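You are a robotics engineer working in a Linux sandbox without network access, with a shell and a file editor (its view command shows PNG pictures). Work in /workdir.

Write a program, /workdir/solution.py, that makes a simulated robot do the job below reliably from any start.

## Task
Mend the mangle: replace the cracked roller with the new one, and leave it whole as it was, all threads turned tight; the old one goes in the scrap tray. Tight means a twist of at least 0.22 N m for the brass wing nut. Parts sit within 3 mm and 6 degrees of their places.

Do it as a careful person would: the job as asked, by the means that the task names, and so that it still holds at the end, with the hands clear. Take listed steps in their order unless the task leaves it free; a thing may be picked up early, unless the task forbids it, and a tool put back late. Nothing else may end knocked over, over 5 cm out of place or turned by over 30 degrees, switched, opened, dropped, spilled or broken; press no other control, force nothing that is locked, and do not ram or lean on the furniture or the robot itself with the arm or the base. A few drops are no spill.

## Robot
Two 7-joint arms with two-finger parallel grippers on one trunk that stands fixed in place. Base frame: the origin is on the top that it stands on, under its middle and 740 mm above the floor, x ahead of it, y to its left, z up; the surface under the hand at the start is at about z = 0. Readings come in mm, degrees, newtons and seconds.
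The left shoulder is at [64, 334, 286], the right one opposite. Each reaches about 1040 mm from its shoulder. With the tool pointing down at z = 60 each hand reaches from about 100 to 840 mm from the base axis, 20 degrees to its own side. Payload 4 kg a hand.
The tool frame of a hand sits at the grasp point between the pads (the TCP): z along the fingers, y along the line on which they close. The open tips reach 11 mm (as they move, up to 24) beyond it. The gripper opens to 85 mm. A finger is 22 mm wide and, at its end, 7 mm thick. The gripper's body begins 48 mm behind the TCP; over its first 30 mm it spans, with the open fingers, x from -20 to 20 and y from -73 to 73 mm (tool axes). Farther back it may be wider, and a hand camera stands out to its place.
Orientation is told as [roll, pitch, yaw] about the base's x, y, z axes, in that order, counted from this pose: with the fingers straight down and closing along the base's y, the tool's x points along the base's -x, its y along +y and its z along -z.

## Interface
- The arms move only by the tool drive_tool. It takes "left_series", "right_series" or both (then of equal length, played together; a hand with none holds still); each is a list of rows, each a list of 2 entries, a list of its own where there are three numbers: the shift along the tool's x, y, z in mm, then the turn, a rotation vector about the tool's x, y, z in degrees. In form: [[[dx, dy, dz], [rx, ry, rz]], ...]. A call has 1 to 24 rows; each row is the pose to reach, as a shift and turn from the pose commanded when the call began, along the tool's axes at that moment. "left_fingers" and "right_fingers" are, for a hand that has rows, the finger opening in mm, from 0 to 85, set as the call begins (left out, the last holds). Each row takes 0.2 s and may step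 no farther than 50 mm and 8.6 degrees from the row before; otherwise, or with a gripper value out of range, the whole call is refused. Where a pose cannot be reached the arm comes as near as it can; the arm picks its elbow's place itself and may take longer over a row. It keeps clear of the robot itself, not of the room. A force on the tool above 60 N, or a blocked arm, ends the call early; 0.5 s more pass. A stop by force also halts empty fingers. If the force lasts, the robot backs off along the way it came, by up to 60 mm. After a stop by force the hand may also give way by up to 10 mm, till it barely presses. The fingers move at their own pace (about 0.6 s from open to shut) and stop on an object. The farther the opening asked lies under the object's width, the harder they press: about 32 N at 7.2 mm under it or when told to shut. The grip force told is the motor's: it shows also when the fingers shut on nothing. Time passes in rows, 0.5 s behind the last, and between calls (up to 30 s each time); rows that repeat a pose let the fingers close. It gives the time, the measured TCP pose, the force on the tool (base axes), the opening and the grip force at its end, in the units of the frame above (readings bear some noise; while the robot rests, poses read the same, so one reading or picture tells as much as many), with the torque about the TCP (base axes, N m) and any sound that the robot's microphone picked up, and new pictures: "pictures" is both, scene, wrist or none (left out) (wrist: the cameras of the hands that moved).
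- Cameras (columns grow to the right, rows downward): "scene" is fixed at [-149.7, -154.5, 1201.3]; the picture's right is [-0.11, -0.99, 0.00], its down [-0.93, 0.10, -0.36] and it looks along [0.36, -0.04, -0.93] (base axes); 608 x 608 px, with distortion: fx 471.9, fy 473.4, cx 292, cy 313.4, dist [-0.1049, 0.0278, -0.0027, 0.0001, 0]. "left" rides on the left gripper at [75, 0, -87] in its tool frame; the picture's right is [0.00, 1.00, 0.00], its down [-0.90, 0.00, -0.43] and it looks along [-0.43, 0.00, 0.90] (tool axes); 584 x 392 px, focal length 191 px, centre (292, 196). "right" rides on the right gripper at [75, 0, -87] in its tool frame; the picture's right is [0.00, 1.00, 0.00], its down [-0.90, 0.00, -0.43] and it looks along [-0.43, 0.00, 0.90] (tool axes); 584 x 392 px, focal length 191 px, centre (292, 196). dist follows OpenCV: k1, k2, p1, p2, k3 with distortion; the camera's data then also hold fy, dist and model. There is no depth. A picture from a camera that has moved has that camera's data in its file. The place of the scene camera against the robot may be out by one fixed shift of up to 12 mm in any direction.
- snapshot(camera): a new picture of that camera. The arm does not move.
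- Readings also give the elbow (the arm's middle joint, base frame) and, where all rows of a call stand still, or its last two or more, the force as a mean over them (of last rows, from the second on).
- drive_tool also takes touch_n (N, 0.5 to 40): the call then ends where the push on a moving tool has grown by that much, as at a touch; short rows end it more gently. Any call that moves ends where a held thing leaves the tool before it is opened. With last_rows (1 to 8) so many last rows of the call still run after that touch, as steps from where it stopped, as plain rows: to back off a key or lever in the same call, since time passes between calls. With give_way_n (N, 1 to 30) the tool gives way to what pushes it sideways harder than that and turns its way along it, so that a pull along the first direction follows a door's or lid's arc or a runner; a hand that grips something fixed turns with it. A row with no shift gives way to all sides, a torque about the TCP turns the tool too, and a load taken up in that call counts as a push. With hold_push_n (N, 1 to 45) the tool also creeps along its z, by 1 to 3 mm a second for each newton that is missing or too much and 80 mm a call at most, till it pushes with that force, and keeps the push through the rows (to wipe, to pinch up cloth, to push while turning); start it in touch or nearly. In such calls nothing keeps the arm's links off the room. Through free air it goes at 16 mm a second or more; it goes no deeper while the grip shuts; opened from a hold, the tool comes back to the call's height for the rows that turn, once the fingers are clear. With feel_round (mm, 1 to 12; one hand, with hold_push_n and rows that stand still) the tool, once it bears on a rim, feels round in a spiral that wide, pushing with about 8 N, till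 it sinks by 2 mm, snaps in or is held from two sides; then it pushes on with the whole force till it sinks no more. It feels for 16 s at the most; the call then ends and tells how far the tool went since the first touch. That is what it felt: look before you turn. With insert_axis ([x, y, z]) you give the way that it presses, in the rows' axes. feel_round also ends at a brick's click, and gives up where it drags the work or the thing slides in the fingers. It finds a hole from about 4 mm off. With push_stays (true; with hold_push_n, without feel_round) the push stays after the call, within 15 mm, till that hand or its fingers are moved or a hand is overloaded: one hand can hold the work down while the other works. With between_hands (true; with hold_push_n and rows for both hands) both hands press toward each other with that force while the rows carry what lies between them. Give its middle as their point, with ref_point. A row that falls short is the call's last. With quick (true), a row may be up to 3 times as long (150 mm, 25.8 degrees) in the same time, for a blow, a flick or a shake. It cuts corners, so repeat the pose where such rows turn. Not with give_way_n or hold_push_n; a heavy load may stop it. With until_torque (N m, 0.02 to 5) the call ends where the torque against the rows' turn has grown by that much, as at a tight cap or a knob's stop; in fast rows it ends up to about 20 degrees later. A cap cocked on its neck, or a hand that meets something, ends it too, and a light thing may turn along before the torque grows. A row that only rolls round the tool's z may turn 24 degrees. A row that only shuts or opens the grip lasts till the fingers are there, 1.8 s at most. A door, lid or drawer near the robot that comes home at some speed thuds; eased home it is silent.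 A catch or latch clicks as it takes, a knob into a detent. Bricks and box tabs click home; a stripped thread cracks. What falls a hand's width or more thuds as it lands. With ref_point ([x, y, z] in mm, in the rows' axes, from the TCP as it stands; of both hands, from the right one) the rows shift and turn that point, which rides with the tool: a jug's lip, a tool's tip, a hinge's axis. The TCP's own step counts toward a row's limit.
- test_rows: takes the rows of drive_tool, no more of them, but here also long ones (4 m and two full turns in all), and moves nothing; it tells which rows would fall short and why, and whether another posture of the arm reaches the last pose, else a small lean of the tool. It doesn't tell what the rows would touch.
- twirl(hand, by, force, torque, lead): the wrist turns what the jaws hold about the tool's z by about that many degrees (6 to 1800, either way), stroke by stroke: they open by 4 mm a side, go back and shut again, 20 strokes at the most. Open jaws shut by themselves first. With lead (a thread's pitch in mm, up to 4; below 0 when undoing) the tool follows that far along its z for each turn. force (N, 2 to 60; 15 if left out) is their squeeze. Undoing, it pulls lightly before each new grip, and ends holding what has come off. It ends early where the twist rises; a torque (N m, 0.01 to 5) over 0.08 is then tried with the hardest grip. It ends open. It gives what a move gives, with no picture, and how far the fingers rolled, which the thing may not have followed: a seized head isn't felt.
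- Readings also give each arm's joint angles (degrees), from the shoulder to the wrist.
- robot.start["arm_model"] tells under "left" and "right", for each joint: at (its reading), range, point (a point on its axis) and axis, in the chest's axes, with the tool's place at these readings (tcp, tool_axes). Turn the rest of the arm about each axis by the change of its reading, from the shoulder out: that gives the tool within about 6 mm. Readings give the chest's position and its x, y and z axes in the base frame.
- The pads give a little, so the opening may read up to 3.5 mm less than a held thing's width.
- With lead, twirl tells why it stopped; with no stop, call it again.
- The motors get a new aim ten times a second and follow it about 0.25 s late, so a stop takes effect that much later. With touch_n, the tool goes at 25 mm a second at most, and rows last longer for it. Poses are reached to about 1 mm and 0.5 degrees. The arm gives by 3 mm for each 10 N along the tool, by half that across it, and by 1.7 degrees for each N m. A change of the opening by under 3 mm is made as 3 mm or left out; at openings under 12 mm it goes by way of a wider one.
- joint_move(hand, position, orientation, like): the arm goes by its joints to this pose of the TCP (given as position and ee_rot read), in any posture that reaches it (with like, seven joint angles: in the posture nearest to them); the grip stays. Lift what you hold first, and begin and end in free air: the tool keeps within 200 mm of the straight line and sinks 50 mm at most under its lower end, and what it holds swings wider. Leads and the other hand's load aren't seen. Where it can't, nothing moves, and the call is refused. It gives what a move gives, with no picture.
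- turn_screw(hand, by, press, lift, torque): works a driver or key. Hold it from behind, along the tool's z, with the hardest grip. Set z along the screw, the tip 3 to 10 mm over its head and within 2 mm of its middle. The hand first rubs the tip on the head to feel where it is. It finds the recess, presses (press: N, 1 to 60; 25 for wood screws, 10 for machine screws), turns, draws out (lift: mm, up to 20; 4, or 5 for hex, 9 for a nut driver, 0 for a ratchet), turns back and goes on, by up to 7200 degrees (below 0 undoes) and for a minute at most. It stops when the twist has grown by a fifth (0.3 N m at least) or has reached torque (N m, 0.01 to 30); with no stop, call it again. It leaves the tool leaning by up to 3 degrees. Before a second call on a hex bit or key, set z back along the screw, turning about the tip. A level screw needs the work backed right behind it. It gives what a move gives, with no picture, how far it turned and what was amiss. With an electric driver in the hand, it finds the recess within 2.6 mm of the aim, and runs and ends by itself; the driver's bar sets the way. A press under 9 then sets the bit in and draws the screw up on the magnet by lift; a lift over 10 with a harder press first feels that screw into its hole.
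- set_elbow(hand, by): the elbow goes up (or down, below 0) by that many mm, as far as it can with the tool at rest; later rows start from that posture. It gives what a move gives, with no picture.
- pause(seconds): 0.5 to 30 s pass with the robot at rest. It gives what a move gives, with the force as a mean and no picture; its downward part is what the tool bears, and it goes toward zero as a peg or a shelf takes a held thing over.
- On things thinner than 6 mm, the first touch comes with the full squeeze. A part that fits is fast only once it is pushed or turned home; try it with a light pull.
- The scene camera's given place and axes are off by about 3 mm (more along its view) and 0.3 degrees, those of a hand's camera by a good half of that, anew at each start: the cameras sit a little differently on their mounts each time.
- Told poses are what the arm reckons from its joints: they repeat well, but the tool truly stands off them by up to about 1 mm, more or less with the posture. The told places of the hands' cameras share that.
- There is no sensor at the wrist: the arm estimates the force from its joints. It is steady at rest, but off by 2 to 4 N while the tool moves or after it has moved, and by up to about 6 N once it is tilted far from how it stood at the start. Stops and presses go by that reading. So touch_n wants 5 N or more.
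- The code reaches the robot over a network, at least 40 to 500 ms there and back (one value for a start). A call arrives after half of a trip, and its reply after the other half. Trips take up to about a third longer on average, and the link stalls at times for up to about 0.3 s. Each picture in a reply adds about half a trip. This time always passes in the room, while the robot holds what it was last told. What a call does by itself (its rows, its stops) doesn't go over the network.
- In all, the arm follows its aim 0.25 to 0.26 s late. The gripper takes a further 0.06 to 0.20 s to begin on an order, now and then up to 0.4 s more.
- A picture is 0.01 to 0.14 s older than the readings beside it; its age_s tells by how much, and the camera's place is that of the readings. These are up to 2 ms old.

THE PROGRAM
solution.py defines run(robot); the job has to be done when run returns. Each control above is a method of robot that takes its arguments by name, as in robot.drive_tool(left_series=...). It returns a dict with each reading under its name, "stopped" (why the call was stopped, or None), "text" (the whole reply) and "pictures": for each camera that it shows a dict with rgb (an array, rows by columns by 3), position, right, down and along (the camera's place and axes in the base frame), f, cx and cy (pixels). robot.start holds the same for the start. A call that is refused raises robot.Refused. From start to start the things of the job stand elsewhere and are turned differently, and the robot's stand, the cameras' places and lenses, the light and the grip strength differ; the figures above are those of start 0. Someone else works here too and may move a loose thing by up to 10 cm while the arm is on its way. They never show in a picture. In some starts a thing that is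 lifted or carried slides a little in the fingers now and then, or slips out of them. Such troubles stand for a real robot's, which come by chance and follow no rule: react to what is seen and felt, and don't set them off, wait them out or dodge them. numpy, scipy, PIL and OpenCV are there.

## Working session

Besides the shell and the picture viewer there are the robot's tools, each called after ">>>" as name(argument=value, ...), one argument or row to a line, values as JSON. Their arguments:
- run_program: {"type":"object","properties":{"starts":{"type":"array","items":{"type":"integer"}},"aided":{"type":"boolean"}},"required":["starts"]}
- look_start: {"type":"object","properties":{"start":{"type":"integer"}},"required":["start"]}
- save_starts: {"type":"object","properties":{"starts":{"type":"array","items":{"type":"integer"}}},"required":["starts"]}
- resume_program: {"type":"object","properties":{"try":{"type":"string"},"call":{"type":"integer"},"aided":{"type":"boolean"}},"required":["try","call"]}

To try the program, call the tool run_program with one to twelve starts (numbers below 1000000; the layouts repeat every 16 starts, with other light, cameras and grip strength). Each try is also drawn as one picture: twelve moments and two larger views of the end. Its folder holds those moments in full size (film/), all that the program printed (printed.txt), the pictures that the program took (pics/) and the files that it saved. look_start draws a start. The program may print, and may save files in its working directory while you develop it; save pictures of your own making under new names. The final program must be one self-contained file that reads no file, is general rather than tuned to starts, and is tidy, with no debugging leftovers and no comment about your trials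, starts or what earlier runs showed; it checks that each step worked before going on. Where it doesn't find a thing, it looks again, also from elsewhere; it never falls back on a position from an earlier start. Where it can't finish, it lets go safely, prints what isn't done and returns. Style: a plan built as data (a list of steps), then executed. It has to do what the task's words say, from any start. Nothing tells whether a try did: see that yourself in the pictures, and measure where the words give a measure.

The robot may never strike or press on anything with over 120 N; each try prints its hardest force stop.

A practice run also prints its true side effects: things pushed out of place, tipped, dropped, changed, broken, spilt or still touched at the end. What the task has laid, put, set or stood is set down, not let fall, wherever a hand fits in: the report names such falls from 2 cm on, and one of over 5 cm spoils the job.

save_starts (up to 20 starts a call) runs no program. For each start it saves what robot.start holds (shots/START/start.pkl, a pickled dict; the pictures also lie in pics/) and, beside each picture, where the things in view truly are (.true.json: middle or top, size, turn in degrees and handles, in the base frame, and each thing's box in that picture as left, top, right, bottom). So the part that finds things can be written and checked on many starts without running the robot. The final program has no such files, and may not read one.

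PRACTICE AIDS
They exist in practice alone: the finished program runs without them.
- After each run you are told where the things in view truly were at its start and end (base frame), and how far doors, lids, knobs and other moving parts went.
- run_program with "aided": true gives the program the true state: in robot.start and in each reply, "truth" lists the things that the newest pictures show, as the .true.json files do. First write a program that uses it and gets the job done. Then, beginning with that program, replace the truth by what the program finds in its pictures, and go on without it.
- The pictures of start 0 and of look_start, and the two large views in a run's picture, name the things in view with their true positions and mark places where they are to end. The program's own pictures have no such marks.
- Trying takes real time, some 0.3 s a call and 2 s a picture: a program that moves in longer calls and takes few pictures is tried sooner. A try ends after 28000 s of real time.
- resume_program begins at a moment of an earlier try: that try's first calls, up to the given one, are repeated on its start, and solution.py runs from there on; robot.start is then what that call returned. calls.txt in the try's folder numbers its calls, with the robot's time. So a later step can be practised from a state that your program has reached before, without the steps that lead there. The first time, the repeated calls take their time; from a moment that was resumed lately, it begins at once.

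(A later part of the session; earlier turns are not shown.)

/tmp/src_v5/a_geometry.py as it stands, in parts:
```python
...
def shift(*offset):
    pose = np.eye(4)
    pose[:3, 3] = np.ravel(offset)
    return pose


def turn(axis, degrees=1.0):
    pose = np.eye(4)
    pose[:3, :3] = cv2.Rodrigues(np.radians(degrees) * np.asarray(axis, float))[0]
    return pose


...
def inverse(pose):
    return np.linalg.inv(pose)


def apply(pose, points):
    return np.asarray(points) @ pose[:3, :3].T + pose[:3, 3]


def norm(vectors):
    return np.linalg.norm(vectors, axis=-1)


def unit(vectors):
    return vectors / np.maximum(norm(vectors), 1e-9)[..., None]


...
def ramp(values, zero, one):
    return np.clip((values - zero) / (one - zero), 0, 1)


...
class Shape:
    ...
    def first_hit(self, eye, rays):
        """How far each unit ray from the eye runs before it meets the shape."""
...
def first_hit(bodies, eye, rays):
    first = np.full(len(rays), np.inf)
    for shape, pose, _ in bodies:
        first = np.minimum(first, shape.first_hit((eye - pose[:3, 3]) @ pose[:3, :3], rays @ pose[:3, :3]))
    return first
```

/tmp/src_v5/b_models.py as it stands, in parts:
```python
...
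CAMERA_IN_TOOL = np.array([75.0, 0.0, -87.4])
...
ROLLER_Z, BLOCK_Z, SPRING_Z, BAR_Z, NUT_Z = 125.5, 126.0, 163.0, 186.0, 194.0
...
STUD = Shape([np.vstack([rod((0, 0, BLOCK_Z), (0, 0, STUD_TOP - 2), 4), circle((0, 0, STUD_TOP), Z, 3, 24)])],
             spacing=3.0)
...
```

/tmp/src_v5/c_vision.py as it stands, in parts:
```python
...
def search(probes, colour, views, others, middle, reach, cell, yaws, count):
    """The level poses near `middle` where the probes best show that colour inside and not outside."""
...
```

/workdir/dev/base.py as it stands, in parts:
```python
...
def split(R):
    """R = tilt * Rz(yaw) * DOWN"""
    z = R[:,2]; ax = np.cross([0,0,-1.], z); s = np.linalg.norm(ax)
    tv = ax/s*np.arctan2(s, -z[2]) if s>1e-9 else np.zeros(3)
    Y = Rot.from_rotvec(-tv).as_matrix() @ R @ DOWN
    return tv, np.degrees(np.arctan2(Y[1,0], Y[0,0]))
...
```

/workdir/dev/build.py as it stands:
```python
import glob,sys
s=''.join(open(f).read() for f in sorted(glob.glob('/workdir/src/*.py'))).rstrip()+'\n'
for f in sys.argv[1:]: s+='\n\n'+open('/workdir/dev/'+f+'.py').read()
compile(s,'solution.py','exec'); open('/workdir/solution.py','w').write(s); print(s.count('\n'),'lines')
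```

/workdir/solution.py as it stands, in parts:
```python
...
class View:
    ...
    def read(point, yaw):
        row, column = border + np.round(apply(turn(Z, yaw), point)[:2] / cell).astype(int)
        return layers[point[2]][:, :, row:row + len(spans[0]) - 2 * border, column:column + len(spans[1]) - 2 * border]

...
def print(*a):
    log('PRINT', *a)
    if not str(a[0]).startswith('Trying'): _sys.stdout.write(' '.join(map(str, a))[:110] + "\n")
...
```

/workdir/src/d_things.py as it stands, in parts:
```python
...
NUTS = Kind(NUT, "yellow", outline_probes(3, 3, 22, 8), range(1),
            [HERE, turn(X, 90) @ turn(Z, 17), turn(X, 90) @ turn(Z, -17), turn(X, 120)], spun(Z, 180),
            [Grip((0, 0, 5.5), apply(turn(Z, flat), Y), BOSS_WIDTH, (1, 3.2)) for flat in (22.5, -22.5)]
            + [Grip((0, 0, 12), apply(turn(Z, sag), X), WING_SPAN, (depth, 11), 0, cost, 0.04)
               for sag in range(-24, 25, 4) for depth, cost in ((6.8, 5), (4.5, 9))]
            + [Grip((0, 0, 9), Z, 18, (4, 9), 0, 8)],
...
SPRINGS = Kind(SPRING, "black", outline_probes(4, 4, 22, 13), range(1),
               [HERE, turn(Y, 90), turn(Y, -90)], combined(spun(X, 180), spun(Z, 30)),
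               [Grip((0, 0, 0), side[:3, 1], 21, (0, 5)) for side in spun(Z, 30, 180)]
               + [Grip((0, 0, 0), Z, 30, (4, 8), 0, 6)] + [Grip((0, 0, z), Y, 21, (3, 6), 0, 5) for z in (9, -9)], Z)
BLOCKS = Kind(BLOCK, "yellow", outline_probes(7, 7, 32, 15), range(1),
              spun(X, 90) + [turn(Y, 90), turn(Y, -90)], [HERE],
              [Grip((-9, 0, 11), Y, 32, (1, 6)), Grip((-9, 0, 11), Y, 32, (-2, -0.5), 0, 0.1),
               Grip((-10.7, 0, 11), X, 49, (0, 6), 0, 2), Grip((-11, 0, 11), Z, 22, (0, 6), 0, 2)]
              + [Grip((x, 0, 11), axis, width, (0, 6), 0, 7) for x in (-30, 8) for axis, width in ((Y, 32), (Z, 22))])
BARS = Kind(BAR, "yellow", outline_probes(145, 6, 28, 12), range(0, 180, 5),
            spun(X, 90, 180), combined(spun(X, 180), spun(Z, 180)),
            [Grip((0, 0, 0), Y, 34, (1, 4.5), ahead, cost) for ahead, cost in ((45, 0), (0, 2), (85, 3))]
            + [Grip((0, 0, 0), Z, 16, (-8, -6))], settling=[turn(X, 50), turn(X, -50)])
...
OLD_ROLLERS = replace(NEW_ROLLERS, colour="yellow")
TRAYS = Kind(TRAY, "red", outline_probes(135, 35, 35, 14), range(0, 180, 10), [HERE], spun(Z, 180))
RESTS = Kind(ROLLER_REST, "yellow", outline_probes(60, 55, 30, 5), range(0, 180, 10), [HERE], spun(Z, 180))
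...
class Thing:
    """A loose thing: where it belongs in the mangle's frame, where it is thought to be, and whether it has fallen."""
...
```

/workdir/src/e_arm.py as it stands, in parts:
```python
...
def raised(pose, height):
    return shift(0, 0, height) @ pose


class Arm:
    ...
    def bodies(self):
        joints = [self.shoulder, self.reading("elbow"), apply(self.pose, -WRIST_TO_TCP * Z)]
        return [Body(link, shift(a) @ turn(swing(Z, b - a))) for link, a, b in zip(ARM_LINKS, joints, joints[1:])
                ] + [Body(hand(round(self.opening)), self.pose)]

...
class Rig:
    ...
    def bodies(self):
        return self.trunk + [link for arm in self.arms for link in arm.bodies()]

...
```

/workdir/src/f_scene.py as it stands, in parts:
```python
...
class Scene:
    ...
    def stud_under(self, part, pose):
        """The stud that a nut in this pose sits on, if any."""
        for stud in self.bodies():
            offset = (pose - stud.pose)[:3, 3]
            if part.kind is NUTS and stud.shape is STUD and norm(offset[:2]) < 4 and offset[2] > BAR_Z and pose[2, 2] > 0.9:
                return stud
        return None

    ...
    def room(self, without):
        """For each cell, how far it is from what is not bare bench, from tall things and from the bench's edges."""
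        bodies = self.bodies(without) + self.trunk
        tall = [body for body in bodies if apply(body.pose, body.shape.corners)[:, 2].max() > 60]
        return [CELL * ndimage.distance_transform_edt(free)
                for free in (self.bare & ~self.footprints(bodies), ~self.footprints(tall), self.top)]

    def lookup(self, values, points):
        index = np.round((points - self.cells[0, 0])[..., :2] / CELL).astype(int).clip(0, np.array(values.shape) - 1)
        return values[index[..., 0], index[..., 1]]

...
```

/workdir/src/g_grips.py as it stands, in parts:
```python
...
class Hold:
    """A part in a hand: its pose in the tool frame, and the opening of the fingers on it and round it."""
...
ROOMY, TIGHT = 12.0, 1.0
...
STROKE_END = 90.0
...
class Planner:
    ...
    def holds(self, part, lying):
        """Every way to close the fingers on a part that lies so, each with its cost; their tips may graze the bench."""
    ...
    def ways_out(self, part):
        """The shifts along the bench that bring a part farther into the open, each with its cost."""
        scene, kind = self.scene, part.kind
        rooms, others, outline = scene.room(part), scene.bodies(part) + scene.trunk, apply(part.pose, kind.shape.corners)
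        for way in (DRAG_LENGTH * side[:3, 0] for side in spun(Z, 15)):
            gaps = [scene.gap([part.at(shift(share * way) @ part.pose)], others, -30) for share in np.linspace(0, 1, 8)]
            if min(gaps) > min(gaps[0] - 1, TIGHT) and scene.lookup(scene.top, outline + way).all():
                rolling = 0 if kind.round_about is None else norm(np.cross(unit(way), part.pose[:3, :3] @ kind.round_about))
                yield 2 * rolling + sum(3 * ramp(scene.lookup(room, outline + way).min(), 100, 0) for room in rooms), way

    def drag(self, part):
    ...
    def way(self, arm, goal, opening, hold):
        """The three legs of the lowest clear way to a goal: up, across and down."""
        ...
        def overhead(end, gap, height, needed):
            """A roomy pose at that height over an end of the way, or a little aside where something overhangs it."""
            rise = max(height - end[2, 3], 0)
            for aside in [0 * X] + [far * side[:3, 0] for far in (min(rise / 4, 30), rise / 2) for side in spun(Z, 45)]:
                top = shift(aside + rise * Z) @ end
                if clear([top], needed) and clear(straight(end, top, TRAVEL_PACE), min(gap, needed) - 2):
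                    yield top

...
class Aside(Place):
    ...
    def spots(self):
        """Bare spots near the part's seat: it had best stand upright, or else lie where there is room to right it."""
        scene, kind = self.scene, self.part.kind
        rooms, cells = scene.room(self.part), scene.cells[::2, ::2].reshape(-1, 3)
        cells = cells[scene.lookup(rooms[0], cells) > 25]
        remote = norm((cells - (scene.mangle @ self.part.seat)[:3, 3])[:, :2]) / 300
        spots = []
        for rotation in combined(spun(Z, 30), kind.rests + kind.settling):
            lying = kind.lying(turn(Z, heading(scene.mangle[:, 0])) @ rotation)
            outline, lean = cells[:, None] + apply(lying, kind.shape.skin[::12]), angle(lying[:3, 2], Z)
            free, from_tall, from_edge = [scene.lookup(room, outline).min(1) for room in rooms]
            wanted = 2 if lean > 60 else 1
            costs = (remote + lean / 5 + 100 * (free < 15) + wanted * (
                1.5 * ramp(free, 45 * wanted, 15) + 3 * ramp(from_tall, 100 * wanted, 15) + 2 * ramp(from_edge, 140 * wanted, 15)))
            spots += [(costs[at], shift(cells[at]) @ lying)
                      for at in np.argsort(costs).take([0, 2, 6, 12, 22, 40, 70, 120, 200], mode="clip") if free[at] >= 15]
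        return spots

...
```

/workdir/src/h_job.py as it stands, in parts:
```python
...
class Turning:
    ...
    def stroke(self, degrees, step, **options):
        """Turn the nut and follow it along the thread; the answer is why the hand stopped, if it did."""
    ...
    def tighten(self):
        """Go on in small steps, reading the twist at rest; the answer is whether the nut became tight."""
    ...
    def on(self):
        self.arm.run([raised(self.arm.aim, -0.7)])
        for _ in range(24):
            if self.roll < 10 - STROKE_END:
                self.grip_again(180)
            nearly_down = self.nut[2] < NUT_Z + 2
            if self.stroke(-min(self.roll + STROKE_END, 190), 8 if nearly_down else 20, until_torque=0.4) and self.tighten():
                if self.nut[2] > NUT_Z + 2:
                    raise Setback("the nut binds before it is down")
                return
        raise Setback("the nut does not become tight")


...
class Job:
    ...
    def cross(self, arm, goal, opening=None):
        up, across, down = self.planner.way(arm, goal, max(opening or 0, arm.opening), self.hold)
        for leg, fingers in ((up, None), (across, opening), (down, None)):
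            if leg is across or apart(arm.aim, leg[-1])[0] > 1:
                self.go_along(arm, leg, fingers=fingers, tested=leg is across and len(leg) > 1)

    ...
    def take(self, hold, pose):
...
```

```bash
cd /workdir; grep -E "DRAG|MOVED|!!|STEP|drag" runs/033_start27/log.txt | grep -v -E "go_along|test" | cut -c1-220
```

```text
STEP 30 drag #129 t220.3 cpu0
DRAG wing nut, plain end ('left', array([394. , -27.3,  45.1, -77.7,   0. ,  -0. ]), array([55.,  0.,  0.]))
  #138 drive l rise<lower<drag n23 t233.9 p[410.3,150.2,53.6] r[0.2,-0.1,75.0] F[0.3,0.7,-0.1] Tz0.15 w0.0 g25.9 q[-134,-38,-148,115,-33,37,112] ez617 
  #139 drive l rise<lower<drag n23 t237.1 p[410.7,150.1,44.3] r[0.3,-0.1,75.0] F[1.1,0.0,2.1] Tz0.07 w0.0 g26.0 q[-134,-39,-148,115,-34,36,114] ez612 stopped in row 12 (left hand): the force on the tool changed by as muc
  #140 drive l drag<_drag<skill n13 t240.4 p[465.0,150.0,42.2] r[0.2,-0.1,75.0] F[2.2,1.2,0.9] Tz-0.21 w0.0 g26.3 q[-138,-43,-148,106,-33,41,114] ez591 
  #141 drive l rise<rise_clear<drag n5 t242.2 p[465.5,149.6,81.6] r[0.2,-0.1,75.0] F[1.1,0.3,-0.5] Tz-0.18 w0.0 g26.7 q[-136,-39,-144,104,-30,47,111] ez609 
  #142 drive l fingers<drag<_drag n1 t243.5 p[465.6,149.7,81.6] r[0.2,-0.1,75.0] F[1.2,0.4,-0.6] Tz-0.18 w42.4 g0.2 q[-136,-39,-144,104,-30,47,111] ez609 
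MOVED wing nut, plain end [-0.6 -0.4  1.1] [409.5 149.2   1. ] yaw 91.0 tilt 0.0
STEP 31 off #154 t256.6 cpu9
STEP 32 off #237 t433.6 cpu19
STEP 33 drag #272 t497.7 cpu22
DRAG pressure bar ('right', array([364.6,  16.2,  40.1, -76.2,   0. ,  -0. ]), array([ -0., -55.,   0.]))
  #281 drive r rise<lower<drag n24 t512.1 p[410.5,-227.9,52.4] r[0.1,0.2,119.8] F[-1.2,-1.1,2.2] Tz0.18 w0.0 g26.7 q[41,35,34,122,-36,33,-41] ez628 
  #282 drive r rise<lower<drag n1 t513.1 p[410.6,-227.7,52.6] r[0.1,0.2,119.9] F[-1.2,-1.1,2.2] Tz0.18 w0.0 g26.8 q[41,35,34,122,-36,33,-41] ez628 
  #283 drive r rise<lower<drag n1 t514.0 p[410.4,-228.3,47.8] r[0.2,0.2,119.9] F[-0.8,-0.4,1.6] Tz0.22 w0.0 g26.7 q[40,36,33,122,-36,32,-40] ez625 
  #284 drive r rise<lower<drag n23 t516.9 p[410.9,-228.7,39.9] r[0.1,0.2,119.9] F[-0.7,-0.3,2.5] Tz0.14 w0.0 g26.4 q[39,37,32,122,-38,31,-39] ez621 stopped in row 11 (right hand): the force on the tool changed by as much
  #285 drive r drag<_drag<skill n13 t520.2 p[411.0,-281.7,39.9] r[-0.2,0.0,120.0] F[-0.9,3.3,7.3] Tz0.02 w0.0 g23.0 q[29,36,30,125,-38,29,-30] ez626 
  #286 drive r rise<rise_clear<drag n6 t522.2 p[410.4,-283.5,77.1] r[0.0,0.1,119.9] F[-1.0,-0.7,-1.4] Tz0.11 w0.0 g26.6 q[34,31,36,123,-31,35,-35] ez645 
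  #287 drive r fingers<drag<_drag n1 t523.5 p[410.4,-283.5,76.8] r[0.0,0.1,119.9] F[-1.0,-0.7,-1.4] Tz0.11 w42.8 g0.0 q[34,31,36,123,-31,35,-35] ez645 
MOVED pressure bar [ -0.  -54.7   0. ] [ 410.2 -283.     8. ] yaw 89.6 tilt 0.0
STEP 34 off #293 t528.6 cpu23
STEP 35 drag #328 t591.3 cpu28
DRAG spring, plain end ('left', array([327.5,  58.6,  54.1, -88.6,   0. ,  -0. ]), array([14.2, 53.1,  0. ]))
  #337 drive l rise<lower<drag n18 t605.1 p[230.8,609.3,62.5] r[0.2,-0.1,150.2] F[1.0,0.4,-0.3] Tz0.13 w0.0 g18.0 q[-71,29,-17,127,19,26,69] ez654 
  #338 drive l rise<lower<drag n23 t608.2 p[230.7,609.4,53.7] r[0.2,-0.1,150.2] F[0.9,-0.3,0.8] Tz-0.04 w0.0 g17.8 q[-71,31,-16,127,20,24,68] ez649 stopped in row 11 (left hand): the force on the tool changed by as much 
  #339 drive l drag<_drag<skill n13 t611.5 p[245.7,663.0,53.6] r[0.1,-0.1,150.1] F[0.8,0.0,4.6] Tz-0.18 w0.0 g22.8 q[-73,35,-17,118,19,30,72] ez633 
  #340 drive l rise<rise_clear<drag n4 t613.0 p[244.7,662.6,79.3] r[0.1,-0.1,150.2] F[0.3,0.9,0.8] Tz-0.3 w0.0 g18.3 q[-75,31,-19,116,17,35,74] ez646 
  #341 drive l fingers<drag<_drag n1 t614.3 p[244.7,662.6,79.1] r[0.1,-0.1,150.2] F[0.3,1.0,0.7] Tz-0.3 w42.4 g0.0 q[-75,32,-19,116,17,35,74] ez646 
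MOVED spring, plain end [15.3 53.2  0. ] [246.  662.8  15. ] yaw 150.0 tilt 0.0
STEP 36 off #347 t618.2 cpu31
STEP 37 drag #379 t670.1 cpu35
DRAG block, plain end ('left', array([320.7,  70. ,  46.1, -70. ,   0. ,  -0. ]), array([-27.5,  47.6,   0. ]))
  #388 drive l rise<lower<drag n23 t688.0 p[169.7,631.2,54.1] r[-0.1,0.0,179.9] F[-0.4,0.0,-1.5] Tz0.09 w0.0 g24.3 q[-85,31,-20,129,25,24,45] ez649 
  #389 drive l rise<lower<drag n23 t690.9 p[169.7,631.4,45.6] r[-0.1,0.0,179.9] F[1.7,-1.5,2.3] Tz-0.06 w0.0 g24.4 q[-84,32,-19,129,26,22,44] ez644 stopped in row 10 (left hand): the force on the tool changed by as much 
  #390 drive l drag<_drag<skill n13 t694.2 p[143.5,678.4,45.7] r[0.0,0.1,179.9] F[3.4,-2.1,8.1] Tz-0.08 w0.0 g22.7 q[-92,35,-21,122,26,27,52] ez633 
  #391 drive l rise<rise_clear<drag n5 t695.9 p[142.6,679.1,82.7] r[-0.1,0.1,180.0] F[1.8,-0.7,0.1] Tz-0.24 w0.0 g24.2 q[-95,30,-25,120,22,34,55] ez652 
  #392 drive l fingers<drag<_drag n1 t697.2 p[142.6,679.0,82.8] r[-0.1,0.1,180.0] F[1.8,-0.6,0.2] Tz-0.23 w42.8 g0.0 q[-95,30,-25,120,22,34,55] ez652 
MOVED block, plain end [-26.9  47.    0. ] [148.1 669.2   0. ] yaw -59.8 tilt 0.0
```

```bash
cd /workdir; cp -r src /tmp/src_v6; python dev/build.py; cat > dev/lint.py <<'EOF'
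import ast,re,collections
s=open('/workdir/solution.py').read(); t=ast.parse(s)
words=collections.Counter(re.findall(r'[A-Za-z_]\w*',s))
loads=collections.Counter(n.id for n in ast.walk(t) if isinstance(n,ast.Name) and isinstance(n.ctx,ast.Load))
attrs=collections.Counter(n.attr for n in ast.walk(t) if isinstance(n,ast.Attribute) and isinstance(n.ctx,ast.Load))
for n in ast.walk(t):
    if isinstance(n,(ast.FunctionDef,ast.ClassDef)) and not loads[n.name] and not attrs[n.name] and not n.name.startswith('__'): print('unused def',n.name)
    if isinstance(n,ast.Attribute) and isinstance(n.ctx,ast.Store) and not attrs[n.attr]: print('unused attr',n.attr)
    if isinstance(n,ast.alias) and not loads[(n.asname or n.name).split('.')[0]]: print('unused import',n.name)
    if isinstance(n,ast.FunctionDef):
        L={m.id for m in ast.walk(n) if isinstance(m,ast.Name) and isinstance(m.ctx,ast.Load)}
        S={m.id for m in ast.walk(n) if isinstance(m,ast.Name) and isinstance(m.ctx,ast.Store)}|{a.arg for a in n.args.args}
        if u:=S-L-{'_','self'}: print('unused local',n.name,u)
for n in t.body:
    if isinstance(n,ast.Assign):
        for m in ast.walk(n.targets[0]):
            if isinstance(m,ast.Name) and not loads[m.id]: print('unused const',m.id)
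for i,l in enumerate(s.split('\n'),1):
    if len(l)>120: print(i,len(l),l.strip())
EOF
python dev/lint.py
```

```text
1859 lines
unused attr __doc__
unused local look_again {'view'}
132 122 self.core = np.vstack([share * solid + (1 - share) * solid.mean(0) for solid in solids for share in (0.55, 0.75)])
645 122 """The closest fit from a rough pose; a thing is taken to stand higher, or to lean, only if that is plainly better."""
854 124 """Go down toward a pose till something is touched, slowest where that is likely; the answer is how far too high."""
875 123 poses = [shift(centre + share * offset) @ turn(Z, share * degrees) @ shift(-centre) @ self.aim for share in shares]
932 127 ASKEW = [shift(0, side, 0) @ turn([0, dip, yaw]) for side, dip, yaw in itertools.product((0, 22, -22), (0, 9, -9), (0, 7, -7))]
942 123 things = [Thing("pressure bar", BARS, shift(0, 0, BAR_Z)), Thing("scrap tray", TRAYS), Thing("roller rest", RESTS),
945 121 for name, kind, height in (("wing nut", NUTS, NUT_Z), ("spring", SPRINGS, SPRING_Z), ("block", BLOCKS, BLOCK_Z)):
972 124 if part.kind is NUTS and stud.shape is STUD and norm(offset[:2]) < 4 and offset[2] > BAR_Z and pose[2, 2] > 0.9:
1016 124 for score, spot in search(kind.probes, kind.colour, views, others, centre, half, cell, kind.search_yaws, count):
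1235 121 yield cost + penalty, (Hold(arm, part, inverse(pose) @ facing, grip.width, grip.width + spare), pose)
1257 121 options = [(cost + 0.4 * (hold.arm is not busy), (hold, pose)) for cost, (hold, pose) in self.holds(part, lying)]
1285 121 rooms, others, outline = scene.room(part), scene.bodies(part) + scene.trunk, apply(part.pose, kind.shape.corners)
1289 124 rolling = 0 if kind.round_about is None else norm(np.cross(unit(way), part.pose[:3, :3] @ kind.round_about))
1290 121 yield 2 * rolling + sum(3 * ramp(scene.lookup(room, outline + way).min(), 100, 0) for room in rooms), way
1293 127 """A hold with shut fingers, the pose in which their tips bear on a part, and the shift that draws it into the open."""
1336 124 up, over = tops = [next(overhead(end, gap, height, needed), top) for end, gap, top in zip(ends, gaps, tops)]
1358 124 options.append((cost + (extra - ahead) / 60, (arm, [facing @ shift(eye - CAMERA_IN_TOOL) for eye in eyes])))
1367 121 hidden = sum(first_hit(blockers, eye, unit(middle - eye)[None])[0] < norm(middle - eye) - 30 for eye in eyes)
1432 131 1.5 * ramp(free, 45 * wanted, 15) + 3 * ramp(from_tall, 100 * wanted, 15) + 2 * ramp(from_edge, 140 * wanted, 15)))
1434 123 for at in np.argsort(costs).take([0, 2, 6, 12, 22, 40, 70, 120, 200], mode="clip") if free[at] >= 15]
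1537 125 if self.stroke(-min(self.roll + STROKE_END, 190), 8 if nearly_down else 20, until_torque=0.4) and self.tighten():
1563 123 """A leaning hand swings the elbow out, so it goes in short stretches; while a part is astray, it feels its way."""
```

```bash
cd /workdir; cat dev/ed.py; cat > /tmp/ed5.py <<'EOF'
import glob
def rep(a,b):
    hits=[f for f in glob.glob('/workdir/src/*.py') if a in open(f).read()]
    assert len(hits)==1,(a,hits)
    s=open(hits[0]).read(); assert s.count(a)==1,a
    open(hits[0],'w').write(s.replace(a,b))
rep('''        self.core = np.vstack([share * solid + (1 - share) * solid.mean(0) for solid in solids for share in (0.55, 0.75)])
''','''        self.core = np.vstack([share * solid + (1 - share) * solid.mean(0)
                               for solid in solids for share in (0.55, 0.75)])
''')
rep('"""The closest fit from a rough pose; a thing is taken to stand higher, or to lean, only if that is plainly better."""',
    '"""The closest fit from a rough pose; a thing counts as raised, or as leaning, only if that is plainly better."""')
rep('"""Go down toward a pose till something is touched, slowest where that is likely; the answer is how far too high."""',
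    '"""Go down toward a pose till a touch, slowest where one is likely; the answer is how far too high it came."""')
rep('''        poses = [shift(centre + share * offset) @ turn(Z, share * degrees) @ shift(-centre) @ self.aim for share in shares]
''','''        poses = [shift(centre + share * offset) @ turn(Z, share * degrees) @ shift(-centre) @ self.aim
                 for share in shares]
''')
rep('''ASKEW = [shift(0, side, 0) @ turn([0, dip, yaw]) for side, dip, yaw in itertools.product((0, 22, -22), (0, 9, -9), (0, 7, -7))]
''','''ASKEW = [shift(0, side, 0) @ turn([0, dip, yaw])
         for side, dip, yaw in itertools.product((0, 22, -22), (0, 9, -9), (0, 7, -7))]
''')
rep('''        things = [Thing("pressure bar", BARS, shift(0, 0, BAR_Z)), Thing("scrap tray", TRAYS), Thing("roller rest", RESTS),
                  Thing("cracked roller", OLD_ROLLERS, shift(0, 0, ROLLER_Z)),
''','''        things = [Thing("pressure bar", BARS, shift(0, 0, BAR_Z)),
                  Thing("scrap tray", TRAYS), Thing("roller rest", RESTS),
                  Thing("cracked roller", OLD_ROLLERS, shift(0, 0, ROLLER_Z)),
''')
rep('''        for name, kind, height in (("wing nut", NUTS, NUT_Z), ("spring", SPRINGS, SPRING_Z), ("block", BLOCKS, BLOCK_Z)):
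            things += [Thing(f"{name}, {end}", kind, raised(stud, height)) for end, stud in ends.items()]
''','''        for name, kind, z in (("wing nut", NUTS, NUT_Z), ("spring", SPRINGS, SPRING_Z), ("block", BLOCKS, BLOCK_Z)):
            things += [Thing(f"{name}, {end}", kind, raised(stud, z)) for end, stud in ends.items()]
''')
rep('''        for stud in self.bodies():
            offset = (pose - stud.pose)[:3, 3]
            if part.kind is NUTS and stud.shape is STUD and norm(offset[:2]) < 4 and offset[2] > BAR_Z and pose[2, 2] > 0.9:
                return stud
''','''        for stud in self.bodies() if part.kind is NUTS else ():
            offset = (pose - stud.pose)[:3, 3]
            if stud.shape is STUD and norm(offset[:2]) < 4 and offset[2] > BAR_Z and pose[2, 2] > 0.9:
                return stud
''')
rep('''            for score, spot in search(kind.probes, kind.colour, views, others, centre, half, cell, kind.search_yaws, count):
''','''            peaks = search(kind.probes, kind.colour, views, others, centre, half, cell, kind.search_yaws, count)
            for score, spot in peaks:
''')
rep('''                    yield cost + penalty, (Hold(arm, part, inverse(pose) @ facing, grip.width, grip.width + spare), pose)
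''','''                    hold = Hold(arm, part, inverse(pose) @ facing, grip.width, grip.width + spare)
                    yield cost + penalty, (hold, pose)
''')
rep('''        options = [(cost + 0.4 * (hold.arm is not busy), (hold, pose)) for cost, (hold, pose) in self.holds(part, lying)]
''','''        options = [(cost + 0.4 * (hold.arm is not busy), (hold, pose))
                   for cost, (hold, pose) in self.holds(part, lying)]
''')
rep('''        rooms, others, outline = scene.room(part), scene.bodies(part) + scene.trunk, apply(part.pose, kind.shape.corners)
''','''        rooms, others = scene.room(part), scene.bodies(part) + scene.trunk
        axle = 0 * X if kind.round_about is None else part.pose[:3, :3] @ kind.round_about
''')
rep('''            if min(gaps) > min(gaps[0] - 1, TIGHT) and scene.lookup(scene.top, outline + way).all():
                rolling = 0 if kind.round_about is None else norm(np.cross(unit(way), part.pose[:3, :3] @ kind.round_about))
                yield 2 * rolling + sum(3 * ramp(scene.lookup(room, outline + way).min(), 100, 0) for room in rooms), way
''','''            outline, rolling = apply(part.pose, kind.shape.corners) + way, norm(np.cross(unit(way), axle))
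            if min(gaps) > min(gaps[0] - 1, TIGHT) and scene.lookup(scene.top, outline).all():
                yield 2 * rolling + sum(3 * ramp(scene.lookup(room, outline).min(), 100, 0) for room in rooms), way
''')
rep('"""A hold with shut fingers, the pose in which their tips bear on a part, and the shift that draws it into the open."""',
    '"""A hold with shut fingers, the pose in which their tips bear on a part, and the shift that draws it out."""')
rep('''                up, over = tops = [next(overhead(end, gap, height, needed), top) for end, gap, top in zip(ends, gaps, tops)]
''','''                up, over = tops = [next(overhead(end, gap, height, needed), top)
                                   for end, gap, top in zip(ends, gaps, tops)]
''')
rep('''                options.append((cost + (extra - ahead) / 60, (arm, [facing @ shift(eye - CAMERA_IN_TOOL) for eye in eyes])))
''','''                poses = [facing @ shift(eye - CAMERA_IN_TOOL) for eye in eyes]
                options.append((cost + (extra - ahead) / 60, (arm, poses)))
''')
rep('''            hidden = sum(first_hit(blockers, eye, unit(middle - eye)[None])[0] < norm(middle - eye) - 30 for eye in eyes)
''','''            hidden = sum(first_hit(blockers, eye, unit(middle - eye)[None])[0] < norm(middle - eye) - 30
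                         for eye in eyes)
''')
rep('''            costs = (remote + lean / 5 + 100 * (free < 15) + wanted * (
                1.5 * ramp(free, 45 * wanted, 15) + 3 * ramp(from_tall, 100 * wanted, 15) + 2 * ramp(from_edge, 140 * wanted, 15)))
            spots += [(costs[at], shift(cells[at]) @ lying)
                      for at in np.argsort(costs).take([0, 2, 6, 12, 22, 40, 70, 120, 200], mode="clip") if free[at] >= 15]
''','''            cramped = (1.5 * ramp(free, 45 * wanted, 15) + 3 * ramp(from_tall, 100 * wanted, 15)
                       + 2 * ramp(from_edge, 140 * wanted, 15))
            costs = remote + lean / 5 + 100 * (free < 15) + wanted * cramped
            choice = np.argsort(costs).take([0, 2, 6, 12, 22, 40, 70, 120, 200], mode="clip")
            spots += [(costs[at], shift(cells[at]) @ lying) for at in choice if free[at] >= 15]
''')
rep('''            nearly_down = self.nut[2] < NUT_Z + 2
            if self.stroke(-min(self.roll + STROKE_END, 190), 8 if nearly_down else 20, until_torque=0.4) and self.tighten():
''','''            step = 8 if self.nut[2] < NUT_Z + 2 else 20
            if self.stroke(-min(self.roll + STROKE_END, 190), step, until_torque=0.4) and self.tighten():
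''')
rep('"""A leaning hand swings the elbow out, so it goes in short stretches; while a part is astray, it feels its way."""',
    '"""A leaning hand swings the elbow out, so it goes in stretches; while a part is astray, it feels its way."""')
EOF
python /tmp/ed5.py && python dev/build.py && python dev/lint.py && python dev/build.py hook spy && ( (timeout 500 python dev/mock.py 0 2>&1 | tail -3) & (timeout 550 python dev/mock.py 3 0.03 2>&1 | tail -3); wait )
```

```text
def sub(f,a,b):
    f='/workdir/'+f; s=open(f).read(); assert s.count(a)==1,(f,a,s.count(a)); open(f,'w').write(s.replace(a,b))
def cut(f,a,b,new=''):
    f='/workdir/'+f; s=open(f).read(); assert s.count(a)==1,(f,a,s.count(a)); i=s.index(a); j=s.index(b,i); open(f,'w').write(s[:i]+new+s[j:])
1871 lines
unused attr __doc__
unused local look_again {'view'}
1970 lines
The mangle is mended.
524 calls 1123 s
Trying again with the wing nut, crank end: left the tool
The mangle is mended.
583 calls 1258 s
```

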